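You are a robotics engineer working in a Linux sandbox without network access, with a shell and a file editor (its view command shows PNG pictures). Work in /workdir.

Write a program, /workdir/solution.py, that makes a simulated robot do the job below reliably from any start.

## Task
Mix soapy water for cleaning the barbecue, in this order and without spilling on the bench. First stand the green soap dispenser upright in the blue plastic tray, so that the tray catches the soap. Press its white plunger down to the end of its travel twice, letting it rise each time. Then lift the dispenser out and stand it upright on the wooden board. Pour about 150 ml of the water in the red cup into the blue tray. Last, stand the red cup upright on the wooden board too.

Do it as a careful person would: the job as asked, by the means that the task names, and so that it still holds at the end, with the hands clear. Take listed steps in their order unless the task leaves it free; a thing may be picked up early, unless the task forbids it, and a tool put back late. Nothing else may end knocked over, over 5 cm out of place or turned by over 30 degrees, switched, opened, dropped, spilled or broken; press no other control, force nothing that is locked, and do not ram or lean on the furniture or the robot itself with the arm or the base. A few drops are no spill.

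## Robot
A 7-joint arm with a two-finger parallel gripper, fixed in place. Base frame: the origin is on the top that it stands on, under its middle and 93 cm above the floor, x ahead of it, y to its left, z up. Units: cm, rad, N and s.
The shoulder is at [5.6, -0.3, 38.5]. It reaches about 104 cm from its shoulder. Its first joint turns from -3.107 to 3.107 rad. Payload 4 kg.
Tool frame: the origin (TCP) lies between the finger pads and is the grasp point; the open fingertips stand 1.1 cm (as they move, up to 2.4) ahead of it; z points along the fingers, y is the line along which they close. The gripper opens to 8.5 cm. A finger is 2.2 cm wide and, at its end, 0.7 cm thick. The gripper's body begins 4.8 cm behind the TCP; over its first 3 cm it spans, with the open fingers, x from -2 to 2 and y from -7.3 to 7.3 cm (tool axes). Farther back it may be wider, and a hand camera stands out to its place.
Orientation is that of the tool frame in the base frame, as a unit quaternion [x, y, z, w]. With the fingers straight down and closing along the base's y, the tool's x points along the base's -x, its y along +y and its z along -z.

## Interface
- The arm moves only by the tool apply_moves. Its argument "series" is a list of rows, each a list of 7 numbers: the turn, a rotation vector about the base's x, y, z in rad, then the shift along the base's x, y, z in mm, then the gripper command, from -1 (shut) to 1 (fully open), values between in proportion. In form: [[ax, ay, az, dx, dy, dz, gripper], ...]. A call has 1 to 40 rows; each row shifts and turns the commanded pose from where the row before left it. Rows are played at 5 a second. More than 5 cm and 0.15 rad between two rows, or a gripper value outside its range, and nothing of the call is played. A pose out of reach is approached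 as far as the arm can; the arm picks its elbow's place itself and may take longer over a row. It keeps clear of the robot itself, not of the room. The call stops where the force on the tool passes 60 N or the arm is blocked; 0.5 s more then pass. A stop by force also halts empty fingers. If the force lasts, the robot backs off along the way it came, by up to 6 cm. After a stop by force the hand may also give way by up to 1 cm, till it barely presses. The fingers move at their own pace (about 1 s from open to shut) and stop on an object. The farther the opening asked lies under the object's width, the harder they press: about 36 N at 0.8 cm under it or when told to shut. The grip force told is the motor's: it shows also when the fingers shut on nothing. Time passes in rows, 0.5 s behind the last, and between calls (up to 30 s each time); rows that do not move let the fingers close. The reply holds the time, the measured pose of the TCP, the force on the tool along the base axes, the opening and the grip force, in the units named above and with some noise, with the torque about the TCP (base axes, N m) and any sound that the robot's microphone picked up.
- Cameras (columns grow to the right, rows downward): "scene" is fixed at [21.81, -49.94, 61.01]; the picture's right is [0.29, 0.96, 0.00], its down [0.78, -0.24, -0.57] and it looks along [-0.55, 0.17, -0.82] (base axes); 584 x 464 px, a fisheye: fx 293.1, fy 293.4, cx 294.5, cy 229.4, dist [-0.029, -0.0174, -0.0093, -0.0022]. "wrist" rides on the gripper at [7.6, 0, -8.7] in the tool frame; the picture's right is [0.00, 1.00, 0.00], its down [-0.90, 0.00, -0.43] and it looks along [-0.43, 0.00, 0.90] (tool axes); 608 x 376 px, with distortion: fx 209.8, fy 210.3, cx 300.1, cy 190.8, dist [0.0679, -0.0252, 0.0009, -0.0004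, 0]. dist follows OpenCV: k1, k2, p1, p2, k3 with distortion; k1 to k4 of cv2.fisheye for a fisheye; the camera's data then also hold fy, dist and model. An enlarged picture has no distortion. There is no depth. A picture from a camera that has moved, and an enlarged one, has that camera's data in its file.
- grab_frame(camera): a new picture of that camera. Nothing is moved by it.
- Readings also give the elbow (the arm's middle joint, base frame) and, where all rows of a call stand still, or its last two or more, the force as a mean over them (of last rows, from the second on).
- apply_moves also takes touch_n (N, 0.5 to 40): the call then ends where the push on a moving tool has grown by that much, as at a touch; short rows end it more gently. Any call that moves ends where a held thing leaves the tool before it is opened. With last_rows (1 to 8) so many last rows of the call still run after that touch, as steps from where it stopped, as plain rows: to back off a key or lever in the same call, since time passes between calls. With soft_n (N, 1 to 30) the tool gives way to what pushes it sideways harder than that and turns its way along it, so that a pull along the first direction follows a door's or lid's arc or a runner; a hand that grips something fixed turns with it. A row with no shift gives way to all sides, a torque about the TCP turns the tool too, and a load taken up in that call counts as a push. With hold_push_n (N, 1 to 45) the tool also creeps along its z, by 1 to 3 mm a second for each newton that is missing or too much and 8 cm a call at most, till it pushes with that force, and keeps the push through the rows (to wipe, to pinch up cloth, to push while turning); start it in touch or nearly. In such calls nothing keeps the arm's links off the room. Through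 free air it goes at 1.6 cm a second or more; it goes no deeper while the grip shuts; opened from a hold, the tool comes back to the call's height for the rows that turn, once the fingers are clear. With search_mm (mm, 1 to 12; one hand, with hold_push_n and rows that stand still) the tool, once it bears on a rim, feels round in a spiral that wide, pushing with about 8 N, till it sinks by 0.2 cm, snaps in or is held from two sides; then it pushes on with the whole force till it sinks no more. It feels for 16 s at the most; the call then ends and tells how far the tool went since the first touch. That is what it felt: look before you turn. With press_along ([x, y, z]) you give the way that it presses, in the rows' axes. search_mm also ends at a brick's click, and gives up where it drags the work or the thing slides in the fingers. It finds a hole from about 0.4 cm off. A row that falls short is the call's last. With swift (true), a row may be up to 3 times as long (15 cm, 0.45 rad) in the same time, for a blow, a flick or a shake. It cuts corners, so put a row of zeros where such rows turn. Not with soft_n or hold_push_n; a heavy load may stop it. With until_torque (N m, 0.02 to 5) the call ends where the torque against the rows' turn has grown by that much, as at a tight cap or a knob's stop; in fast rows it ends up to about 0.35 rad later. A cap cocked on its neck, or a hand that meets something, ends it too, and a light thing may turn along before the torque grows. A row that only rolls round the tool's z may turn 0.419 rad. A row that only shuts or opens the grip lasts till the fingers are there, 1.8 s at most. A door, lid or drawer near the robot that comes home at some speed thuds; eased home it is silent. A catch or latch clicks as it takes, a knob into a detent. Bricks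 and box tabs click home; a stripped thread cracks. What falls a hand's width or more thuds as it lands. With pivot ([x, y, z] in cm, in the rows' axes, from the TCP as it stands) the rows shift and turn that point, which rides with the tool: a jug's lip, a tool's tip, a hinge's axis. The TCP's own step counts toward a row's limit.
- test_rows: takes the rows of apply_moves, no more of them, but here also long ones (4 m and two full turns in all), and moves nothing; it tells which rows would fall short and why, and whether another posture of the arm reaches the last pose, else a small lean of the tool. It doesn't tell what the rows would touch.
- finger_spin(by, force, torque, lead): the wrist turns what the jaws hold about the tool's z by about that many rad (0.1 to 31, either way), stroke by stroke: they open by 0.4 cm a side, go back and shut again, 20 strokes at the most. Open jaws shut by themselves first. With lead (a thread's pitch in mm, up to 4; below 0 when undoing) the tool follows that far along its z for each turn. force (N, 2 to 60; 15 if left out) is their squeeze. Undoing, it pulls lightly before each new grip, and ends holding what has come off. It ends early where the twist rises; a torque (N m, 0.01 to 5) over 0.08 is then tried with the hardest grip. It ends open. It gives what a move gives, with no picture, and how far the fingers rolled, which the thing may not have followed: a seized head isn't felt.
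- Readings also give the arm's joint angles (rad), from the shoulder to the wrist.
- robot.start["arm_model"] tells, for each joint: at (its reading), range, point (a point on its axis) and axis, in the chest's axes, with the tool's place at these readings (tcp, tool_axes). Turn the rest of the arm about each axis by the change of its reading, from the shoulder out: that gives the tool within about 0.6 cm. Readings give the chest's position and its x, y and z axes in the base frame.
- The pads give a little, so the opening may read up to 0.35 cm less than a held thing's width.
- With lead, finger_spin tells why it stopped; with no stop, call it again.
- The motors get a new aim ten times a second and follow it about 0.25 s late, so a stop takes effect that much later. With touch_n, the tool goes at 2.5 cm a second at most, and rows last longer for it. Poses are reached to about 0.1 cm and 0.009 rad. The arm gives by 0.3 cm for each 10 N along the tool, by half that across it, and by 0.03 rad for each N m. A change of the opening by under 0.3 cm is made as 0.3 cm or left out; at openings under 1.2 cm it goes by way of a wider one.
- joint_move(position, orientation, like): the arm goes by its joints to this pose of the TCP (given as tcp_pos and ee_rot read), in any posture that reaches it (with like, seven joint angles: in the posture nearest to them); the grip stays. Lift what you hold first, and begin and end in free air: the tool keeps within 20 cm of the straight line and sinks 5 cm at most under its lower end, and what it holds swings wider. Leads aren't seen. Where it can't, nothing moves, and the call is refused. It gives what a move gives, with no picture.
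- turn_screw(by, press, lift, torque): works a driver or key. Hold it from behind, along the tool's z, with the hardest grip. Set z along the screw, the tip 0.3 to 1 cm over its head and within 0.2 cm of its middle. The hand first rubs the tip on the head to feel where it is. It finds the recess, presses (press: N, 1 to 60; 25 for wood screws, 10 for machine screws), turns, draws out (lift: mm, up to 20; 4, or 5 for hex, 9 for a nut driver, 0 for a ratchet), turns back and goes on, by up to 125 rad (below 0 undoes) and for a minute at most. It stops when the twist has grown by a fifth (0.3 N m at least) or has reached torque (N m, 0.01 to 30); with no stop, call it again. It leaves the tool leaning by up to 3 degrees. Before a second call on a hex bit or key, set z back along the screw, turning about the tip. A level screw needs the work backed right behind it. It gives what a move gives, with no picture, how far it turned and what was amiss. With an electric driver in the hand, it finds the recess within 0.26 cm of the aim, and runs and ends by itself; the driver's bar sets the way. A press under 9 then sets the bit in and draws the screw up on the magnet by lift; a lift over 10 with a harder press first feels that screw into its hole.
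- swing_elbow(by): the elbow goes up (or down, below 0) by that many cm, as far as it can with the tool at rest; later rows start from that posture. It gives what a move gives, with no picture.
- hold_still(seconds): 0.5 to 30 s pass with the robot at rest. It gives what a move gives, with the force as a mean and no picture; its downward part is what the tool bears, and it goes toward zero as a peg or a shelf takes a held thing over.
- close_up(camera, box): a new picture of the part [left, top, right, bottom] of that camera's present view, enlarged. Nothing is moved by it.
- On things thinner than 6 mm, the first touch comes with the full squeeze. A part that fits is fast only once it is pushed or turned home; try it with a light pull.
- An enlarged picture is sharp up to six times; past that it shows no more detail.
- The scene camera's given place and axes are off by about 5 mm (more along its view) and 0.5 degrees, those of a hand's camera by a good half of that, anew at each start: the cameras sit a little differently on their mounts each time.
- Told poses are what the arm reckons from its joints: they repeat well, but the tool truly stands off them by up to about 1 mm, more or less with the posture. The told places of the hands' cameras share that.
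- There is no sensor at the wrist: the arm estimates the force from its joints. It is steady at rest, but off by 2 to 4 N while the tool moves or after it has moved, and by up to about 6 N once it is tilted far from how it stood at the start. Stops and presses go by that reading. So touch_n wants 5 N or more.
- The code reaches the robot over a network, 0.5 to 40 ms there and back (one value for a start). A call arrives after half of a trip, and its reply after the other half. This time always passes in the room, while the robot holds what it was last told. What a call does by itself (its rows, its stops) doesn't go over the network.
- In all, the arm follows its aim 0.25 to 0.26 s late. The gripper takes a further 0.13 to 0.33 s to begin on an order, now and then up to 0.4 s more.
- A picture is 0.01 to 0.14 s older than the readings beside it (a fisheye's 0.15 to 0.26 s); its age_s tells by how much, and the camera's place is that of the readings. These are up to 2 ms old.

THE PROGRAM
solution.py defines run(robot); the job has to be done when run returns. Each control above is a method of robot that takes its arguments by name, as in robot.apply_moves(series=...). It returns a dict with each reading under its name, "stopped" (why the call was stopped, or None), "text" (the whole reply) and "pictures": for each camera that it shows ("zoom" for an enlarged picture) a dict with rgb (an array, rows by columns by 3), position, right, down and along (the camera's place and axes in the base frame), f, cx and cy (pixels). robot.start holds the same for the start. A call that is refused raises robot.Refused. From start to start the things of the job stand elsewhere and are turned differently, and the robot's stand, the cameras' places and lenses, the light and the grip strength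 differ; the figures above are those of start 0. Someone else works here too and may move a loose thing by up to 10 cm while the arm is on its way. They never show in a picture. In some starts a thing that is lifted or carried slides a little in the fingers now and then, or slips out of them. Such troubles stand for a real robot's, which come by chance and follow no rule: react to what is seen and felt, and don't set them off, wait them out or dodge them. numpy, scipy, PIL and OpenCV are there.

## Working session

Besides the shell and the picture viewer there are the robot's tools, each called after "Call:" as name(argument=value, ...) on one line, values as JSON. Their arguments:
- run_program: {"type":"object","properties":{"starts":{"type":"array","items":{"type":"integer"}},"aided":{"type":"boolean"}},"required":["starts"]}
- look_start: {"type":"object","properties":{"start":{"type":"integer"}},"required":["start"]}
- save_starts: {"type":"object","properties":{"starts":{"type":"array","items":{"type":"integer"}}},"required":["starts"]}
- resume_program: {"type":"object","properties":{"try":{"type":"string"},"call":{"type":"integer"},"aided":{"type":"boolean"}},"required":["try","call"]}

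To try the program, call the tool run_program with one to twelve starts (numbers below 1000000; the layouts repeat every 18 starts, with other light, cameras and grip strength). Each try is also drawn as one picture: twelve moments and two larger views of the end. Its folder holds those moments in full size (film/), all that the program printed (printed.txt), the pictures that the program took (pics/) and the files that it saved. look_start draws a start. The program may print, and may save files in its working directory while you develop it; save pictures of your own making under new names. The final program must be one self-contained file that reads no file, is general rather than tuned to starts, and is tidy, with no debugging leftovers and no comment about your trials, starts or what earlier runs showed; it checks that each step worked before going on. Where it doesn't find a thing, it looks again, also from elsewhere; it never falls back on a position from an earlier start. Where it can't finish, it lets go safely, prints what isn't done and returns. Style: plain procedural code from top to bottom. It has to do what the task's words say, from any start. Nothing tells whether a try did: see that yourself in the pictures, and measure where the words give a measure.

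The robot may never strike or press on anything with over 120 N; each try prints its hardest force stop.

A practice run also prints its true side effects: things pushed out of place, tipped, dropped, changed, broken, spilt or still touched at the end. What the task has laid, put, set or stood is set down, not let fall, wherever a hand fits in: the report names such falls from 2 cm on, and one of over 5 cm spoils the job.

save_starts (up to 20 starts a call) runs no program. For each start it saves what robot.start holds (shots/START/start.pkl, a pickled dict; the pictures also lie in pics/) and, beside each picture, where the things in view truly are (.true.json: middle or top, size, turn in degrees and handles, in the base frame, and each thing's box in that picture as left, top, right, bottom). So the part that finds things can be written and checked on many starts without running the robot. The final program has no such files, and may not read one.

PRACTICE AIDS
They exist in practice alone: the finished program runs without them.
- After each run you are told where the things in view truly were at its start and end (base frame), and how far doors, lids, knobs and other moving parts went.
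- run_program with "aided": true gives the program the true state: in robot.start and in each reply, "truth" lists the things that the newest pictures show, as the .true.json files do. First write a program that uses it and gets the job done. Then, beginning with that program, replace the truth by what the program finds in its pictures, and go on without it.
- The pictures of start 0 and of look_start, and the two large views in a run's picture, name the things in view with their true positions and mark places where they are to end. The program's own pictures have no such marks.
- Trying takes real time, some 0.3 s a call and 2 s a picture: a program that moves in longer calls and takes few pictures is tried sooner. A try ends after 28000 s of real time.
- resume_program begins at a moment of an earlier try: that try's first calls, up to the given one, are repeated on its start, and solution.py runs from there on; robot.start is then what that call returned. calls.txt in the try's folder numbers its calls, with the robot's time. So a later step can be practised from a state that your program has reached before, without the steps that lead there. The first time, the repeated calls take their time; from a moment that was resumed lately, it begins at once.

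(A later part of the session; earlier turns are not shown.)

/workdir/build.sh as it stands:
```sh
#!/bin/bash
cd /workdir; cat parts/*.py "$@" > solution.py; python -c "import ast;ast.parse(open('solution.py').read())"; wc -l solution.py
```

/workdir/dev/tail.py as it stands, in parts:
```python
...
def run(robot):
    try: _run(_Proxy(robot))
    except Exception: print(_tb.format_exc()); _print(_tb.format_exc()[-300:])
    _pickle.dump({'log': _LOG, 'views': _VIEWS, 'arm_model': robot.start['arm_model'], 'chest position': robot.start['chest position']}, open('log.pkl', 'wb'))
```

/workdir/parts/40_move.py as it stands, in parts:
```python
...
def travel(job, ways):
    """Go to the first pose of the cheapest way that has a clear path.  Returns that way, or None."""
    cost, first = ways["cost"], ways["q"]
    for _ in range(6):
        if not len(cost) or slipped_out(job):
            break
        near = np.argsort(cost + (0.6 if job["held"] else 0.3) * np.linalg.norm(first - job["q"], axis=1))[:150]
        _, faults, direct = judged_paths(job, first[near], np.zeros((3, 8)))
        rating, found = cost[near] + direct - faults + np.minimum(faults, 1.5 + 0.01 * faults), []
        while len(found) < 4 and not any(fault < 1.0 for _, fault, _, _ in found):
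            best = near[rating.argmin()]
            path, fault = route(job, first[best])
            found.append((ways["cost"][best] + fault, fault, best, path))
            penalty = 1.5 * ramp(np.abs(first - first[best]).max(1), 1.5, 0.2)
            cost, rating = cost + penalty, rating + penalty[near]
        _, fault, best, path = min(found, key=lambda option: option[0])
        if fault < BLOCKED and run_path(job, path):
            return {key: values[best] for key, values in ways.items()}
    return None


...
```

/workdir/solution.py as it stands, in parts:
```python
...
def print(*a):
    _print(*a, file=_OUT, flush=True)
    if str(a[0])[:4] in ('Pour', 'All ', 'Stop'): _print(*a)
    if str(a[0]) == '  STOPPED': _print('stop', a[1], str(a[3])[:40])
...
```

```bash
cd /workdir && cat parts/30_see.py
```

```text
# ---------------------------------------------------------------- pictures

def project(view, points):
    """Pixel places of points, and whether they lie in the picture."""
    offset = points - view["position"]
    x, y, z = offset @ view["right"], offset @ view["down"], offset @ view["along"]
    k = view.get("dist", np.zeros(4))
    if view.get("model") == "fisheye":
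        radius = np.hypot(x, y) + 1e-9
        angle = np.arctan2(radius, z)
        scale = angle * np.polyval([*k[3::-1], 1], angle ** 2) / radius
        x, y, inside = x * scale, y * scale, angle < 1.03
    else:
        x, y = x / np.maximum(z, 0.1), y / np.maximum(z, 0.1)
        square = x * x + y * y
        scale, inside = 1 + k[0] * square + k[1] * square ** 2, (z > 0.5) & (square < 3)
        x, y = (x * scale + 2 * k[2] * x * y + k[3] * (square + 2 * x * x),
                y * scale + 2 * k[3] * x * y + k[2] * (square + 2 * y * y))
    u, v = view["cx"] + view["f"] * x, view["cy"] + view.get("fy", view["f"]) * y
    rows, columns = view["rgb"].shape[:2]
    return u, v, inside & (u > 0) & (u < columns - 1) & (v > 0) & (v < rows - 1)


def in_sight(view, points):
    """Whether points lie in the picture with no part of the robot before them."""
    rays = points - view["position"]
    length = np.linalg.norm(rays, axis=-1, keepdims=True)
    centres, radii = view["balls"]
    centres = centres - view["position"]
    along = rays / length @ centres.T
    hidden = (along > 0) & (along < length) & ((centres ** 2).sum(1) - along ** 2 < radii ** 2)
    return project(view, points)[2] & ~hidden.any(-1)


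def likeness(view, name):
    """How well each pixel's colour fits a thing, from 0 to 1."""
    if name not in view["maps"]:
        smooth = cv2.GaussianBlur(view["rgb"].astype(np.float32) / 255, (0, 0), 0.6)
        hue, colour, light = cv2.split(cv2.cvtColor(smooth, cv2.COLOR_RGB2HSV))
        hue = np.where(hue > 300, hue - 360, hue)
        if name == "tray":
            fit = ramp(np.abs(hue - 232), 40, 25) * ramp(colour, 0.2, 0.5)
        elif name in ("cup", "bottle"):
            fit = ramp(np.abs(hue + 5), 34, 20) * ramp(colour, 0.15, 0.45)
        elif name == "dispenser":
            fit = ramp(np.abs(hue - 132), 68, 36) * ramp(colour, 0.1, 0.22) * ramp(light, 0.2, 0.32)
        elif name == "board":
            fit = ramp(hue + 68 * colour, 84, 62) * ramp(hue, 14, 22) * ramp(colour, 0.18, 0.28)
        elif name == "bench":
            fit = ramp(np.abs(hue - 48), 22, 14) * ramp(colour, 0.26, 0.4) - 0.6 * ramp(colour, 0.28, 0.18)
            fit = fit * ramp(light, 0.2, 0.35)
        elif name == "water":
            fit = (smooth[..., 1] + smooth[..., 2]) / (2 * smooth[..., 0] + 0.01)
        elif name == "white":
            fit = ramp(colour, 0.35, 0.1) * ramp(light, 0.25, 0.45)
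        else:
            fit = -np.log(light + 0.05) / 2
        view["maps"][name] = fit.astype(np.float32)
    return view["maps"][name]


def sampled(view, image, points):
    """An image's values at the places of a two-dimensional array of points."""
    u, v, _ = project(view, points)
    return cv2.remap(image, u.astype(np.float32), v.astype(np.float32), cv2.INTER_LINEAR, None, cv2.BORDER_REPLICATE)


# ---------------------------------------------------------------- finding things

def guesses(views, name, centre, reach, foot, count):
    """Likely places of a thing within reach of a centre, from the pictures laid flat at its heights."""
    step = 2.0 if name == "bench" else 1.0
    _, length, width, _ = np.max(SHAPES[name], axis=0)
    margin = np.ceil((np.hypot(length, width) + 3) / step)
    cells = step * np.arange(-margin - reach // step, margin + reach // step + 1)
    x, y = np.meshgrid(centre[0] + cells, centre[1] + cells)
    layers = []
    for height, *slab in (SHAPES[name] if name in CLEAR_HEIGHTS else SHAPES[name][-1:]):
        points = np.stack([x, y, np.full_like(x, foot + height)], -1)
        seen = [in_sight(view, points) for view in views]
        total = sum(sampled(view, likeness(view, name), points) * mask for view, mask in zip(views, seen))
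        layers.append(((total / (sum(seen) + 0.3)).astype(np.float32), slab))
    u, v = np.meshgrid(*[step * np.arange(-margin, margin + 1)] * 2)
    turns = np.radians(np.arange(0, 180, TURN_STEPS.get(name, 180)))
    scores = np.zeros((len(turns),) + x.shape, np.float32)
    for i, turn in enumerate(turns):
        for layer, slab in layers:
            distance = outside(u * np.cos(turn) + v * np.sin(turn), v * np.cos(turn) - u * np.sin(turn), *slab)
            inner, band = ramp(distance, step / 2, -step / 2), ramp(np.abs(distance - 1.5 * step), 1.5 * step, step / 2)
            kernel = inner / inner.sum() - (0.3 if name == "bench" else 0.8) * band / band.sum()
            scores[i] += cv2.filter2D(layer, -1, kernel.astype(np.float32))
    best = np.where(np.hypot(x - centre[0], y - centre[1]) <= reach, scores.max(0), -9)
    places = []
    while len(places) < count and best.max() > -9:
        cell = np.unravel_index(best.argmax(), best.shape)
        places.append(np.array([x[cell], y[cell], foot, turns[scores[:, cell[0], cell[1]].argmax()]]))
        best[np.hypot(x - x[cell], y - y[cell]) < 4] = -9
    return places


def hull_outline(view, body):
    """Points on a convex body's outline as a camera sees it, and the outward directions across the line of sight."""
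    rays = body - view["position"]
    middle = (rays / np.linalg.norm(rays, axis=1, keepdims=True)).mean(0)
    plane = np.linalg.svd(middle[None])[2][1:]
    hull = cv2.convexHull((100 * rays @ plane.T / (rays @ middle)[:, None]).astype(np.float32), returnPoints=False)
    ring = rays[np.append(hull, hull[0])]
    ends = np.append(0, np.cumsum(np.linalg.norm(np.cross(ring[1:], ring[:-1]), axis=1)))
    marks = np.linspace(0, ends[-1], 110, endpoint=False)
    points = np.stack([np.interp(marks, ends, column) for column in ring.T], -1)
    normals = np.cross(points, np.diff(ring, axis=0)[np.searchsorted(ends, marks, "right") - 1])
    normals *= -np.sign(normals @ middle)[:, None] / np.linalg.norm(normals, axis=1, keepdims=True)
    return points + view["position"], normals


def corners(name, place):
    """Points round the slices of a thing."""
    slices = [AROUND * radius + np.sign(AROUND) * [length - radius, width - radius, 0] + height * UP
              for height, length, width, radius in SHAPES[name]]
    return np.vstack(slices) @ spin(UP, place[3]).T + place[:3]


def outline(view, name, place):
    """The part of a thing's outline that shows its own colour."""
    points, normals = hull_outline(view, corners(name, place))
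    low, high = CLEAR_HEIGHTS.get(name, (-1, 99))
    clear = (points[:, 2] > place[2] + low) & (points[:, 2] < place[2] + high)
    return points[clear], normals[clear]


def blank_cup(view, place):
    """Keep the cup from being taken for the washing-up bottle, which is as red."""
    points, normals = hull_outline(view, corners("cup", place))
    u, v, inside = project(view, points + 0.7 * normals)
    if inside.sum() > 2:
        ring = cv2.convexHull(np.column_stack([u, v])[inside].astype(np.int32))
        cv2.fillConvexPoly(likeness(view, "bottle"), ring, 0.0)


def edges_across(view, image, points, normals, step):
    """How sharply an image falls outward at 41 places across each outline point; 1 is a full step."""
    profiles = sampled(view, image, points[:, None] + step * np.arange(-20, 21)[:, None] * normals[:, None])
    taps = np.arange(-7, 8) * np.exp(-np.arange(-7, 8) ** 2 / 12.5)
    return cv2.filter2D(profiles, -1, -(taps / taps[8:].sum())[None], borderType=cv2.BORDER_REPLICATE)


def best_motion(edges, effects):
    """The motion, in steps, that lays an outline on the strongest edges, and their mean strength.

    `effects` tells how far each kind of motion shifts each point outward.
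    """
    motions = np.array(combinations(*[np.linspace(-5, 5, 15)] * effects.shape[1]))
    at = np.clip(20 + effects @ motions, 0, 39.99)
    whole, rows = at.astype(int), np.arange(len(edges))[:, None]
    score = (edges[rows, whole] * (1 - at % 1) + edges[rows, whole + 1] * (at % 1)).mean(0)
    best = np.argmax(score - 0.0003 * (motions ** 2).sum(0))
    return motions[:, best], score[best]


def fitted(view, name, place):
    """A thing's place refined by its outline in one picture, the fit's quality and the share of the outline seen.

    The share is that of the outline's hold on the place, in the direction in which most of it is hidden.
    """
    _, length, width, _ = np.max(SHAPES[name], axis=0)
    quality, share = 0.0, 0.0
    for step in (0.3, 0.15, 0.06):
        points, normals = outline(view, name, place)
        seen = in_sight(view, points + 0.5 * normals) & in_sight(view, points - 0.5 * normals)
        if seen.sum() < 0.2 * len(seen) + 3:
            return place, 0.0, 0.0
        effects = normals[:, :2]
        if length != width:
            effects = np.column_stack([effects, (np.cross(UP, points - place[:3]) * normals).sum(1) / length])
        edges = edges_across(view, likeness(view, name), points[seen], normals[seen], step)
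        motion, score = best_motion(edges, effects[seen])
        place = place + step * np.array([*motion[:2], 0, motion[2:].sum() / length])
        if step == 0.15:
            quality, share = score, np.linalg.svd(np.linalg.qr(effects)[0][seen])[1][-1] ** 2
    return place, quality, share


def located(views, name, centre, reach, foot, allowed):
    """The allowed place of a thing near a centre that the pictures agree on best, and its quality."""
    best, best_quality, count = None, 0.0, 4 + len(views) // 2
    for guess in list(filter(allowed, guesses(views, name, centre, reach, foot, 40)))[:count]:
        places, qualities, shares = map(np.array, zip(*[fitted(view, name, guess) for view in views]))
        nearness = np.array([30 / np.linalg.norm(view["position"] - guess[:3]) for view in views])
        quality = (qualities * shares * nearness).sum() / ((shares * nearness).sum() + 0.03)
        if quality > best_quality:
            weights = (np.maximum(qualities, 0) * shares) ** 2 * nearness ** 3 + 1e-9
            best, best_quality = weights @ places / weights.sum(), quality
    return best, best_quality


def held_foot(view, name, foot, axes):
    """The foot of a held thing by where a picture shows its rim or shoulder, and the fit's quality."""
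    qualities = []
    for step in (0.3, 0.12, 0.03):
        points, normals = hull_outline(view, foot + corners(name, np.zeros(4)) @ axes.T)
        upper = ((points - foot) @ axes[:, 2] > 8.9) & project(view, points + 0.3 * normals)[2]
        if upper.sum() < 10:
            return foot, 0.0
        edges = edges_across(view, likeness(view, name), points[upper], normals[upper], step)
        motion, quality = best_motion(edges, normals[upper])
        foot = foot + step * motion
        qualities.append(quality)
    return foot, np.mean(qualities)


def spout_turn(views, place):
    """The direction of the dispenser's spout, and by how much it stands out from all others."""
    turns = np.radians(np.arange(0, 360, 2.0))
    line = place[:3] + SPOUT_HEIGHT * UP + np.linspace(2.5, SPOUT_LENGTH - 0.5, 14)[:, None] * level(turns)[:, None]
    score, total = 0.0, 0.05
    for view in views:
        own = fitted(view, "dispenser", place)
        points = line + own[0][:3] - place[:3]
        aside = np.cross(points - view["position"], level(turns)[:, None])
        aside *= 1.0 / np.linalg.norm(aside, axis=-1, keepdims=True)
        left, middle, right = (sampled(view, likeness(view, "white"), points + s * aside) for s in (-1, 0, 1))
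        sight = view["position"] - place[:3] - SPOUT_HEIGHT * UP
        weight = own[1] * max(sight[2], 0) * 30 / (sight @ sight)
        ridge = middle - np.maximum(left, right) + 0.3 * (middle - (left + right) / 2) + 0.2 * middle
        score, total = score + weight * (ridge * in_sight(view, points)).mean(1), total + weight
    best = np.argmax(score)
    others = np.abs(wrapped(turns - turns[best])) > 0.35
    return turns[best], (score[best] - score[others].max()) / total


def camera_shift(view):
    """How far the hand camera sits from its told place, in the tool frame, by where it shows the open fingertips."""
    shift = np.zeros(3)
    for step in (0.12, 0.08, 0.05, 0.02):
        pads = [np.transpose(combinations(*PAD)) * [1, side, 1] - shift for side in (-1, 1)]
        outlines = [hull_outline(view, view["tcp"] + pad @ view["tool"].T) for pad in pads]
        points, normals = map(np.vstack, zip(*outlines))
        x, _, z = ((points - view["tcp"]) @ view["tool"] + shift).T
        free = z > np.where(x > 0, 0.0, -1.5)
        edges = edges_across(view, likeness(view, "dark"), points[free], normals[free], step)
        shift = shift + step * best_motion(edges, -normals[free] @ view["tool"])[0]
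    return shift


def as_view(job, shot, on_hand):
    """A picture with what is needed to read it: the arm's place and the parts of the robot that hide things."""
    centres, radii = arm_balls(job, job["q"])
    posts = np.array([(x, y, z, radius - 1) for x, y, _, _, _, radius, top in STAND[1:3] for z in np.arange(9, top, 3)])
    centres, radii = np.vstack([centres, posts[:, :3]]), np.append(radii, posts[:, 3])
    view = dict(shot)
    view.update(maps={}, tcp=job["tcp"], tool=job["tool"])
    if on_hand:
        view["position"] = view["position"] + view["tool"] @ job["camera_shift"]
    apart = np.linalg.norm(centres - view["position"], axis=1) > radii + 1
    view["balls"] = centres[apart], radii[apart]
    return view
```

```bash
cd /workdir && python - <<'E'
p='parts/40_move.py'
s=open(p).read()
a='''    cost, first = ways["cost"], ways["q"]
    for _ in range(6):'''
assert s.count(a)==1
s=s.replace(a,'''    cost, first = ways["cost"], ways["q"]
    for _ in range(10):''')
open(p,'w').write(s)
E
./build.sh
awk 'length>120{print FILENAME": "FNR}' solution.py
python - <<'E'
import ast,re
s=open('/workdir/solution.py').read()
t=ast.parse(s)
names=[]
for n in t.body:
    if isinstance(n,ast.FunctionDef): names.append(n.name)
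    elif isinstance(n,ast.Assign):
        for x in ast.walk(n.targets[0]):
            if isinstance(x,ast.Name): names.append(x.id)
print([n for n in names if len(re.findall(r'\b'+n+r'\b',s))<2])
for f in t.body:
    if isinstance(f,ast.FunctionDef):
        st={x.id for x in ast.walk(f) if isinstance(x,ast.Name) and isinstance(x.ctx,ast.Store)}|{a.arg for a in f.args.args}
        ld={x.id for x in ast.walk(f) if isinstance(x,ast.Name) and isinstance(x.ctx,ast.Load)}
        u=st-ld-{'_'}
        if u: print(f.name,u)
print([l for l in s.splitlines() if re.search(r'open\(|pickle|truth|debug|start \d|TODO',l)])
E
cp solution.py dev/final_b.py
```

```text
1458 solution.py
[]
board_ways {'turns'}
pouring_ways {'turns'}
[]
```

Call:
run_program(starts=[1020,1021,1022,1023,1024,1025,1026,1027,1028,1029,1030,1031])

```text
start 1020: the program ran to its end; ended at 311 s after 205 calls; force stops 0; side effects: none; picture: runs/038_start1020/film.png
truly, at the start (base frame, cm): dish soap dispenser middle [98.8, 14.6, 6.6], turned 12.0 degrees; blue plastic tray middle [68.8, 10.6, 2.8], turned -91.0 degrees; dish soap pump middle [99.0, 13.4, 16.5], slid to -0.0 (shut 0.0, open 1.3); wooden board middle [34.0, -3.0, 1.1], turned 56.0 degrees; plastic cup middle [104.2, -9.8, 5.0], turned -20.0 degrees
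truly, at the end (base frame, cm): dish soap dispenser middle [27.8, -12.2, 8.8], turned -96.0 degrees; blue plastic tray middle [68.8, 10.6, 2.8], turned -92.0 degrees; dish soap pump middle [26.6, -12.0, 18.7], slid to -0.0 (shut 0.0, open 1.3); wooden board middle [34.0, -3.0, 1.1], turned 56.0 degrees; plastic cup middle [37.1, 1.4, 7.2], turned -80.0 degrees
truly, parts that move: dish soap pump slides from 0 (shut) to 13 (open) mm: -0 at the start, -0 to 13 on the way, -0 at the end
Poured about 154 of 198 ml.
All steps are done.

start 1021: the program ran to its end; ended at 299 s after 193 calls; force stops 0; side effects: none; picture: runs/038_start1021/film.png
truly, at the start (base frame, cm): dish soap dispenser middle [95.8, 15.3, 6.6], turned 31.0 degrees; blue plastic tray middle [76.9, 3.9, 2.8], turned 127.0 degrees; dish soap pump middle [96.4, 14.2, 16.5], slid to -0.0 (shut 0.0, open 1.3); wooden board middle [31.0, -1.1, 1.1], turned 108.0 degrees; plastic cup middle [99.4, -7.2, 5.0], turned 27.0 degrees
truly, at the end (base frame, cm): dish soap dispenser middle [34.1, -11.3, 8.8], turned -32.0 degrees; blue plastic tray middle [76.9, 3.9, 2.8], turned 127.0 degrees; dish soap pump middle [33.5, -12.3, 18.7], slid to -0.0 (shut 0.0, open 1.3); wooden board middle [31.0, -1.1, 1.1], turned 108.0 degrees; plastic cup middle [27.5, 9.3, 7.2], turned -162.0 degrees
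truly, parts that move: dish soap pump slides from 0 (shut) to 13 (open) mm: -0 at the start, -0 to 13 on the way, -0 at the end
Poured about 154 of 207 ml.
All steps are done.

start 1022: the program ran to its end; ended at 448 s after 293 calls; force stops 0; side effects: none; picture: runs/038_start1022/film.png
truly, at the start (base frame, cm): dish soap dispenser middle [20.2, 34.2, 6.6], turned -167.0 degrees; blue plastic tray middle [28.9, 13.7, 2.8], turned -175.0 degrees; dish soap pump middle [19.9, 35.4, 16.5], slid to -0.0 (shut 0.0, open 1.3); wooden board middle [3.2, -36.3, 1.1], turned 111.0 degrees; plastic cup middle [18.5, 45.7, 5.0], turned 62.0 degrees
truly, at the end (base frame, cm): dish soap dispenser middle [-1.0, -26.1, 8.8], turned -57.0 degrees; blue plastic tray middle [28.9, 13.7, 2.8], turned -175.0 degrees; dish soap pump middle [-2.1, -26.7, 18.7], slid to -0.0 (shut 0.0, open 1.3); wooden board middle [3.2, -36.3, 1.1], turned 111.0 degrees; plastic cup middle [5.2, -41.5, 7.2], turned -126.0 degrees
truly, parts that move: dish soap pump slides from 0 (shut) to 13 (open) mm: -0 at the start, -0 to 13 on the way, -0 at the end
Poured about 153 of 205 ml.
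All steps are done.

start 1023: the program ran to its end; ended at 337 s after 232 calls; force stops 0; side effects: none; picture: runs/038_start1023/film.png
truly, at the start (base frame, cm): dish soap dispenser middle [58.3, 44.4, 6.6], turned 2.0 degrees; blue plastic tray middle [35.0, 43.9, 2.8], turned -141.0 degrees; dish soap pump middle [58.4, 43.1, 16.5], slid to -0.0 (shut 0.0, open 1.3); wooden board middle [35.5, 7.9, 1.1], turned -139.0 degrees; plastic cup middle [63.5, 55.7, 5.0], turned 73.0 degrees
truly, at the end (base frame, cm): dish soap dispenser middle [27.0, 0.7, 8.8], turned 67.0 degrees; blue plastic tray middle [35.0, 44.0, 2.8], turned -141.0 degrees; dish soap pump middle [28.2, 0.2, 18.7], slid to -0.0 (shut 0.0, open 1.3); wooden board middle [35.5, 7.9, 1.1], turned -139.0 degrees; plastic cup middle [39.8, 11.5, 7.2], turned -17.0 degrees
truly, parts that move: dish soap pump slides from 0 (shut) to 13 (open) mm: -0 at the start, -0 to 13 on the way, -0 at the end
Poured about 153 of 207 ml.
All steps are done.

start 1024: the program ran to its end; ended at 317 s after 207 calls; force stops 0; side effects: none; picture: runs/038_start1024/film.png
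truly, at the start (base frame, cm): dish soap dispenser middle [46.2, -18.0, 6.6], turned -17.0 degrees; blue plastic tray middle [49.8, -41.8, 2.8], turned 126.0 degrees; dish soap pump middle [45.8, -19.2, 16.5], slid to -0.0 (shut 0.0, open 1.3); wooden board middle [76.9, -69.3, 1.1], turned 161.0 degrees; plastic cup middle [25.7, -21.3, 5.0], turned -45.0 degrees; washing-up liquid middle [23.3, 12.0, 11.3], turned 45.0 degrees
truly, at the end (base frame, cm): dish soap dispenser middle [64.8, -71.9, 8.8], turned 39.0 degrees; blue plastic tray middle [49.8, -41.8, 2.8], turned 126.0 degrees; dish soap pump middle [65.6, -72.8, 18.7], slid to -0.0 (shut 0.0, open 1.3); wooden board middle [76.9, -69.3, 1.1], turned 161.0 degrees; plastic cup middle [68.6, -60.5, 7.2], turned 29.0 degrees
truly, parts that move: dish soap pump slides from 0 (shut) to 13 (open) mm: -0 at the start, -0 to 13 on the way, -0 at the end; top bench drawer slides from 0 (shut) to 330 (open) mm: 0 at the start, 0 to 0 on the way, 0 at the end
Poured about 157 of 202 ml.
All steps are done.

start 1025: the program ran to its end; ended at 298 s after 193 calls; force stops 0; side effects: none; picture: runs/038_start1025/film.png
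truly, at the start (base frame, cm): dish soap dispenser middle [90.1, 2.2, 6.6], turned 119.0 degrees; blue plastic tray middle [55.3, 10.4, 2.8], turned -179.0 degrees; dish soap pump middle [91.2, 2.8, 16.5], slid to -0.0 (shut 0.0, open 1.3); wooden board middle [27.8, -10.5, 1.1], turned -80.0 degrees; plastic cup middle [95.5, -13.7, 5.0], turned 130.0 degrees
truly, at the end (base frame, cm): dish soap dispenser middle [25.6, 0.2, 8.8], turned 119.0 degrees; blue plastic tray middle [55.3, 10.4, 2.8], turned -179.0 degrees; dish soap pump middle [26.7, 0.8, 18.7], slid to -0.0 (shut 0.0, open 1.3); wooden board middle [27.8, -10.5, 1.1], turned -80.0 degrees; plastic cup middle [29.1, -15.9, 7.2], turned 29.0 degrees
truly, parts that move: dish soap pump slides from 0 (shut) to 13 (open) mm: -0 at the start, -0 to 13 on the way, -0 at the end; top bench drawer slides from 0 (shut) to 330 (open) mm: 0 at the start, 0 to 0 on the way, 0 at the end
Poured about 156 of 198 ml.
All steps are done.

start 1026: the program ran to its end; ended at 370 s after 251 calls; force stops 0; side effects: none; picture: runs/038_start1026/film.png
truly, at the start (base frame, cm): dish soap dispenser middle [5.4, 32.6, 6.6], turned -31.0 degrees; blue plastic tray middle [25.7, -12.6, 2.8], turned -171.0 degrees; dish soap pump middle [4.8, 31.5, 16.5], slid to -0.0 (shut 0.0, open 1.3); wooden board middle [18.2, -54.5, 1.1], turned -151.0 degrees; plastic cup middle [16.7, 28.0, 5.0], turned 10.0 degrees
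truly, at the end (base frame, cm): dish soap dispenser middle [27.9, -49.2, 8.8], turned 173.0 degrees; blue plastic tray middle [25.7, -12.6, 2.8], turned -171.0 degrees; dish soap pump middle [28.0, -48.0, 18.7], slid to -0.0 (shut 0.0, open 1.3); wooden board middle [18.2, -54.5, 1.1], turned -151.0 degrees; plastic cup middle [13.2, -57.3, 7.2], turned -137.0 degrees
truly, parts that move: dish soap pump slides from 0 (shut) to 13 (open) mm: -0 at the start, -0 to 13 on the way, -0 at the end; left grill knob turns from 0 (shut) to 180 (open) degrees: 0 at the start, 0 to 0 on the way, 0 at the end
Poured about 151 of 200 ml.
All steps are done.

start 1027: the program ran to its end; ended at 317 s after 199 calls; force stops 0; side effects: none; picture: runs/038_start1027/film.png
truly, at the start (base frame, cm): dish soap dispenser middle [21.1, 31.6, 6.6], turned 127.0 degrees; blue plastic tray middle [25.2, 53.4, 2.8], turned -124.0 degrees; dish soap pump middle [22.1, 32.4, 16.5], slid to -0.0 (shut 0.0, open 1.3); wooden board middle [64.8, 69.2, 1.1], turned 18.0 degrees; plastic cup middle [5.1, 36.8, 5.0], turned 118.0 degrees
truly, at the end (base frame, cm): dish soap dispenser middle [66.7, 64.1, 8.8], turned 77.0 degrees; blue plastic tray middle [25.3, 53.4, 2.8], turned -124.0 degrees; dish soap pump middle [67.9, 63.9, 18.7], slid to -0.0 (shut 0.0, open 1.3); wooden board middle [64.8, 69.2, 1.1], turned 18.0 degrees; plastic cup middle [52.6, 71.2, 7.2], turned -32.0 degrees
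truly, parts that move: dish soap pump slides from 0 (shut) to 13 (open) mm: -0 at the start, -0 to 13 on the way, -0 at the end; top bench drawer slides from 0 (shut) to 330 (open) mm: 0 at the start, 0 to 0 on the way, 0 at the end
Poured about 151 of 197 ml.
All steps are done.

start 1028: the program ran to its end; ended at 293 s after 190 calls; force stops 0; side effects: none; picture: runs/038_start1028/film.png
truly, at the start (base frame, cm): dish soap dispenser middle [28.8, -34.6, 6.6], turned -128.0 degrees; blue plastic tray middle [49.1, -39.0, 2.8], turned 62.0 degrees; dish soap pump middle [27.8, -33.8, 16.5], slid to -0.0 (shut 0.0, open 1.3); wooden board middle [72.8, -65.3, 1.1], turned -51.0 degrees; plastic cup middle [27.2, -13.0, 5.0], turned 14.0 degrees
truly, at the end (base frame, cm): dish soap dispenser middle [68.9, -68.5, 8.8], turned 0.0 degrees; blue plastic tray middle [49.2, -39.0, 2.8], turned 62.0 degrees; dish soap pump middle [68.9, -69.7, 18.7], slid to -0.0 (shut 0.0, open 1.3); wooden board middle [72.8, -65.3, 1.1], turned -51.0 degrees; plastic cup middle [70.3, -53.2, 7.2], turned -127.0 degrees
truly, parts that move: dish soap pump slides from 0 (shut) to 13 (open) mm: -0 at the start, -0 to 13 on the way, -0 at the end; top bench drawer slides from 0 (shut) to 330 (open) mm: 0 at the start, 0 to 0 on the way, 0 at the end
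Poured about 148 of 197 ml.
All steps are done.

start 1029: the program ran to its end; ended at 494 s after 318 calls; force stops 0; side effects: none; picture: runs/038_start1029/film.png
truly, at the start (base frame, cm): dish soap dispenser middle [32.7, 12.1, 6.6], turned 105.0 degrees; blue plastic tray middle [58.2, 8.8, 2.8], turned -153.0 degrees; dish soap pump middle [33.9, 12.4, 16.5], slid to -0.0 (shut 0.0, open 1.3); wooden board middle [102.3, 8.3, 1.1], turned -78.0 degrees; plastic cup middle [15.0, 31.7, 5.0], turned -56.0 degrees
truly, at the end (base frame, cm): dish soap dispenser middle [95.6, 17.8, 8.8], turned 159.0 degrees; blue plastic tray middle [58.2, 8.8, 2.8], turned -153.0 degrees; dish soap pump middle [96.1, 19.0, 18.7], slid to -0.0 (shut 0.0, open 1.3); wooden board middle [102.3, 8.3, 1.1], turned -78.0 degrees; plastic cup middle [97.5, 1.6, 7.2], turned 139.0 degrees
truly, parts that move: dish soap pump slides from 0 (shut) to 13 (open) mm: -0 at the start, -0 to 13 on the way, -0 at the end
Poured about 155 of 198 ml.
All steps are done.

start 1030: the program ran to its end; ended at 346 s after 243 calls; force stops 0; side effects: none; picture: runs/038_start1030/film.png
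truly, at the start (base frame, cm): dish soap dispenser middle [24.2, 18.8, 6.6], turned -44.0 degrees; blue plastic tray middle [28.1, 53.3, 2.8], turned -38.0 degrees; dish soap pump middle [23.3, 17.9, 16.5], slid to -0.0 (shut 0.0, open 1.3); wooden board middle [57.6, 72.7, 1.1], turned -88.0 degrees; plastic cup middle [20.0, 40.0, 5.0], turned -8.0 degrees
truly, at the end (base frame, cm): dish soap dispenser middle [58.1, 61.7, 8.8], turned 118.0 degrees; blue plastic tray middle [28.2, 53.3, 2.8], turned -38.0 degrees; dish soap pump middle [59.2, 62.3, 18.7], slid to -0.0 (shut 0.0, open 1.3); wooden board middle [57.6, 72.7, 1.1], turned -88.0 degrees; plastic cup middle [51.2, 77.7, 7.2], turned -128.0 degrees
truly, parts that move: dish soap pump slides from 0 (shut) to 13 (open) mm: -0 at the start, -0 to 13 on the way, -0 at the end
Poured about 152 of 207 ml.
All steps are done.

start 1031: the program ran to its end; ended at 272 s after 174 calls; force stops 0; side effects: none; picture: runs/038_start1031/film.png
truly, at the start (base frame, cm): dish soap dispenser middle [46.4, 30.5, 6.6], turned -164.0 degrees; blue plastic tray middle [25.5, 46.9, 2.8], turned 128.0 degrees; dish soap pump middle [46.0, 31.7, 16.5], slid to -0.0 (shut 0.0, open 1.3); wooden board middle [54.4, 69.1, 1.1], turned 94.0 degrees; plastic cup middle [4.9, 45.9, 5.0], turned 33.0 degrees
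truly, at the end (base frame, cm): dish soap dispenser middle [55.4, 58.2, 8.8], turned 169.0 degrees; blue plastic tray middle [25.5, 46.9, 2.8], turned 128.0 degrees; dish soap pump middle [55.6, 59.5, 18.7], slid to -0.0 (shut 0.0, open 1.3); wooden board middle [54.4, 69.1, 1.1], turned 94.0 degrees; plastic cup middle [48.2, 79.8, 7.2], turned -76.0 degrees
truly, parts that move: dish soap pump slides from 0 (shut) to 13 (open) mm: -0 at the start, -0 to 13 on the way, -0 at the end
Poured about 154 of 208 ml.
All steps are done.
```

View /workdir/runs/038_start1029/film.png

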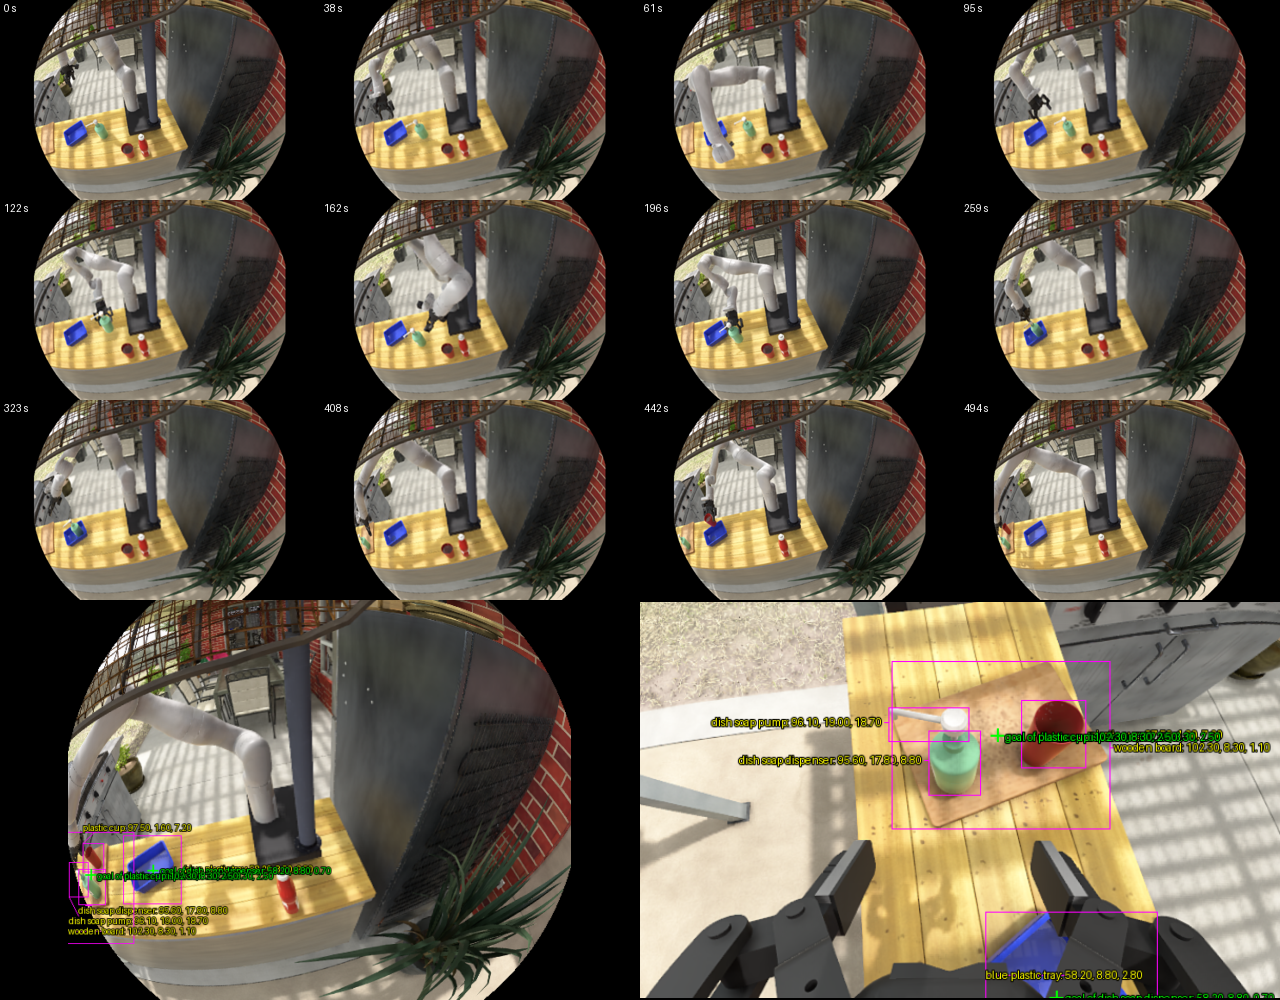

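View /workdir/runs/038_start1022/film.png

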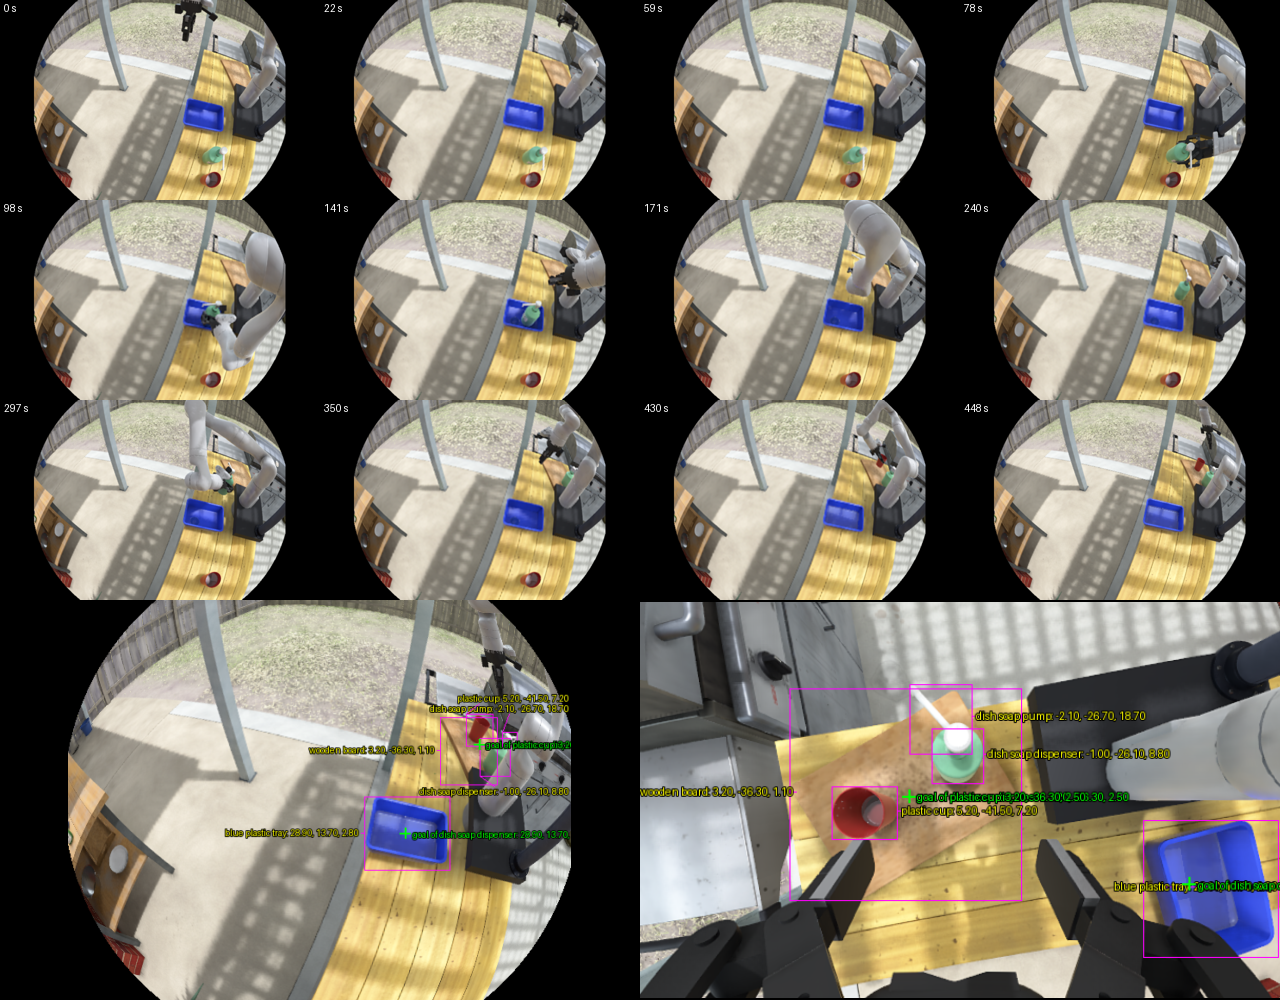

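```bash
cd /workdir && ls runs/038_start1029 && head -12 runs/038_start1029/calls.txt | cut -c1-220
```

```text
calls.txt
film
film.png
pics
printed.txt
solution.py
1 2.2 s joint_move
2 4.3 s joint_move
3 6.5 s joint_move
4 6.5 s grab_frame
5 8.4 s joint_move
6 8.4 s grab_frame
7 10.2 s joint_move
8 10.3 s grab_frame
9 12.5 s joint_move
10 13.4 s joint_move
11 13.4 s grab_frame
12 15.5 s joint_move
```

```bash
cd /workdir && for s in 1022 1029 1026 1030 1023; do echo "== $s"; awk '{k=$4; if(k==p){n++} else {if(p!="")printf "%s%s@%d ", substr(p,1,1), (n>1?n:""), t; p=k;n=1;t=$2}} END{print ""}' runs/038_start$s/calls.txt | cut -c1-1500; done; ls runs/038_start1022/pics | head -8; ls runs/038_start1022/pics | wc -l; cat runs/038_start1022/pics/$(ls runs/038_start1022/pics | grep json | sed -n 5p) | cut -c1-600
```

```text
== 1022
j13@2 g@23 j3@25 g@29 j5@31 g@39 j3@41 g@44 j2@46 g@47 j2@53 g@54 j7@57 g@67 a@70 g@70 a3@74 g2@77 j7@83 g2@91 a5@92 j2@103 g@105 j2@107 g@107 a2@110 h@113 a5@117 h@125 a@126 h@127 a5@131 h@139 a2@140 j2@145 g@147 j2@149 g@150 a@153 g@153 a3@156 g3@161 j16@166 g@187 j6@191 a2@199 j4@203 g@208 j7@210 g@221 j8@224 g@235 j15@240 g@264 j12@267 g@286 a@289 g@289 a3@292 g3@296 j3@300 g2@303 j7@307 g2@314 a4@315 g@320 a2@322 j2@326 g@327 j9@329 g@343 j7@346 g@356 j6@358 g@368 a@370 g@370 a3@374 g2@378 j5@380 g@386 h@388 g@388 c@388 a2@390 h@401 a@405 h@407 g@407 c@407 g2@408 j10@413 g2@424 j3@427 g2@430 a4@431 g@436 a2@438 j2@442 g@444 j2@446 
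== 1029
j3@2 g@6 j@8 g@8 j@10 g@10 j2@12 g@13 j7@15 g@26 j3@32 g@34 j9@37 g@52 a@54 g@55 h@56 g@56 a2@57 j7@61 g@72 j@74 g@74 j6@76 g@84 j5@89 g@96 j9@99 g@112 a@115 g@115 a3@118 g2@122 j3@124 a2@127 j2@131 g@132 j3@134 g@137 j11@139 g@159 j@162 g@162 j13@165 g@185 a@188 g@188 a3@191 g2@195 j9@197 g2@207 a5@208 j7@220 g@231 j@232 g@232 a2@235 h@238 a7@242 h@252 a@253 h@254 a6@258 h@267 a2@269 j@273 g@273 j7@275 g@286 a@289 g@289 a5@292 j7@302 g@313 j3@315 g@319 j6@321 g@329 j5@335 g@342 j6@344 g@353 a@356 g@356 a3@360 g2@364 j14@368 g2@386 a4@387 g@393 a2@395 j3@400 g@404 j8@406 g@418 j2@421 g@422 a@425 g@425 a3@429 g2@432 j7@435 g@441 h@443 g@443 c@444 a2@445 h@457 a@461 h@463 g@463 c@463 g@464 j6@467 g2@474 a4@475 g@481 a2@483 j3@487 g@491 h@492 g@492 j@493 
== 1026
j11@2 g@23 j3@25 g@28 j4@30 g@36 j6@37 g@47 j6@49 g@57 j5@64 g@70 j12@72 g@92 h@93 g@93 h@95 g@95 a2@96 j2@99 g@100 j2@102 g@104 j14@106 g@129 j3@133 g@136 j2@138 g@140 a@143 g@143 a3@146 g2@150 j13@156 g2@171 a4@172 g@179 a2@180 j3@184 g@187 j@189 g@189 a2@192 h@195 a5@199 h@207 a@208 h@209 a5@212 h@220 a2@222 j@226 g@226 j3@229 g@232 a@235 g@235 a3@238 g2@243 j6@246 g2@252 a5@252 j2@262 g@263 j3@265 g@268 j2@271 g@273 a@276 g@276 a3@279 g2@283 j7@286 g@294 h@296 g@296 c@296 a2@297 h@308 a@312 h@314 g@314 c@314 g2@315 j12@321 g2@336 j9@340 g2@349 a4@350 g@356 a2@358 j4@362 g@368 j@369 
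== 1030
j3@2 g@5 j@7 g@7 j@9 g@9 j3@11 g@15 j15@18 g@40 j10@46 g@60 j3@63 g@66 a@69 g@69 a3@72 g3@76 j21@79 g2@105 j15@108 g2@127 a5@128 j2@140 g@141 j2@143 g@144 a2@147 h@150 a7@154 h@164 a@165 h@166 a7@169 h@180 a2@181 j@185 g@185 j3@187 g@190 a@192 g@192 a3@196 g3@201 j8@203 g@213 j3@216 g2@218 j3@221 g2@224 a5@225 j3@235 g@238 j2@241 g@242 j7@244 g@254 a@257 g@257 a3@261 g3@264 j5@269 g2@275 j8@278 g@286 h@288 g@288 c@288 a2@290 h@301 a@305 h@307 g@307 c@307 g2@308 j8@311 g2@321 j3@323 g2@326 a5@327 j3@338 g@341 h@343 g@343 j2@345 
== 1023
j5@2 g@9 j@11 g@11 j@12 g@12 j7@15 g@26 j4@28 g@32 j4@38 g@43 j4@46 g@52 a@54 g@54 a3@58 g2@62 j7@64 g2@72 a4@73 g@80 a2@82 j10@86 g@103 j2@105 g@106 a2@108 h@112 a8@115 h@127 a@128 h@129 a7@132 h@143 a2@144 j@149 g@149 j3@151 g@154 a@157 g@157 a3@161 g3@165 j10@167 g2@179 j12@184 g2@198 a4@198 g@204 a2@205 j9@210 g@224 j4@226 g@232 j5@234 g@241 a@244 g@244 a3@247 g2@251 j12@253 g@266 h@268 g@268 c@268 a2@269 h@281 a@285 h@287 g@287 c@287 g2@288 j12@290 g2@304 j2@306 g2@308 a5@308 j2@318 g@319 j2@321 g@322 j8@324 
000_scene.json
000_scene.png
000_wrist.json
000_wrist.png
020_wrist.json
020_wrist.png
025_wrist.json
025_wrist.png
116
{"position": [16.66, 24.06, 57.08], "right": [0.6425, -0.7663, 0.0005], "down": [-0.7386, -0.619, 0.267], "along": [-0.2042, -0.172, -0.9638], "f": 209.8, "cx": 300.1, "cy": 190.8, "fy": 210.3, "dist": [0.0679, -0.0252, 0.0009, -0.0004, 0], "model": "radial", "age_s": 0.029}
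```

```bash
cd /workdir && python - <<'E'
import os,cv2,numpy as np
def sheet(run,t0,t1,out):
    d=f'runs/{run}'
    calls=[l.split() for l in open(d+'/calls.txt')]
    g=[(int(c[0]),float(c[1])) for c in calls if c[3] in('grab_frame','close_up')]
    fs=sorted(f for f in os.listdir(d+'/pics') if f.endswith('.png') and not f.startswith('000'))
    print(run,len(g),len(fs))
    ims=[]
    for (n,t),f in zip(g,fs):
        if t0<=t<=t1:
            im=cv2.resize(cv2.imread(d+'/pics/'+f),(400,260)); cv2.putText(im,f'{run[-4:]} {t:.0f}s',(4,18),0,0.6,(0,0,255),2); ims.append(im)
    return ims
ims=sheet('038_start1022',160,236,'')[:8]+sheet('038_start1029',121,163,'')[:6]+sheet('038_start1029',285,330,'')[:6]
while len(ims)%4: ims.append(0*ims[0])
cv2.imwrite('dev/slips038.png',np.vstack([np.hstack(ims[i:i+4]) for i in range(0,len(ims),4)]))
E
```

```text
038_start1022 56 56
038_start1029 61 61
038_start1029 61 61
```

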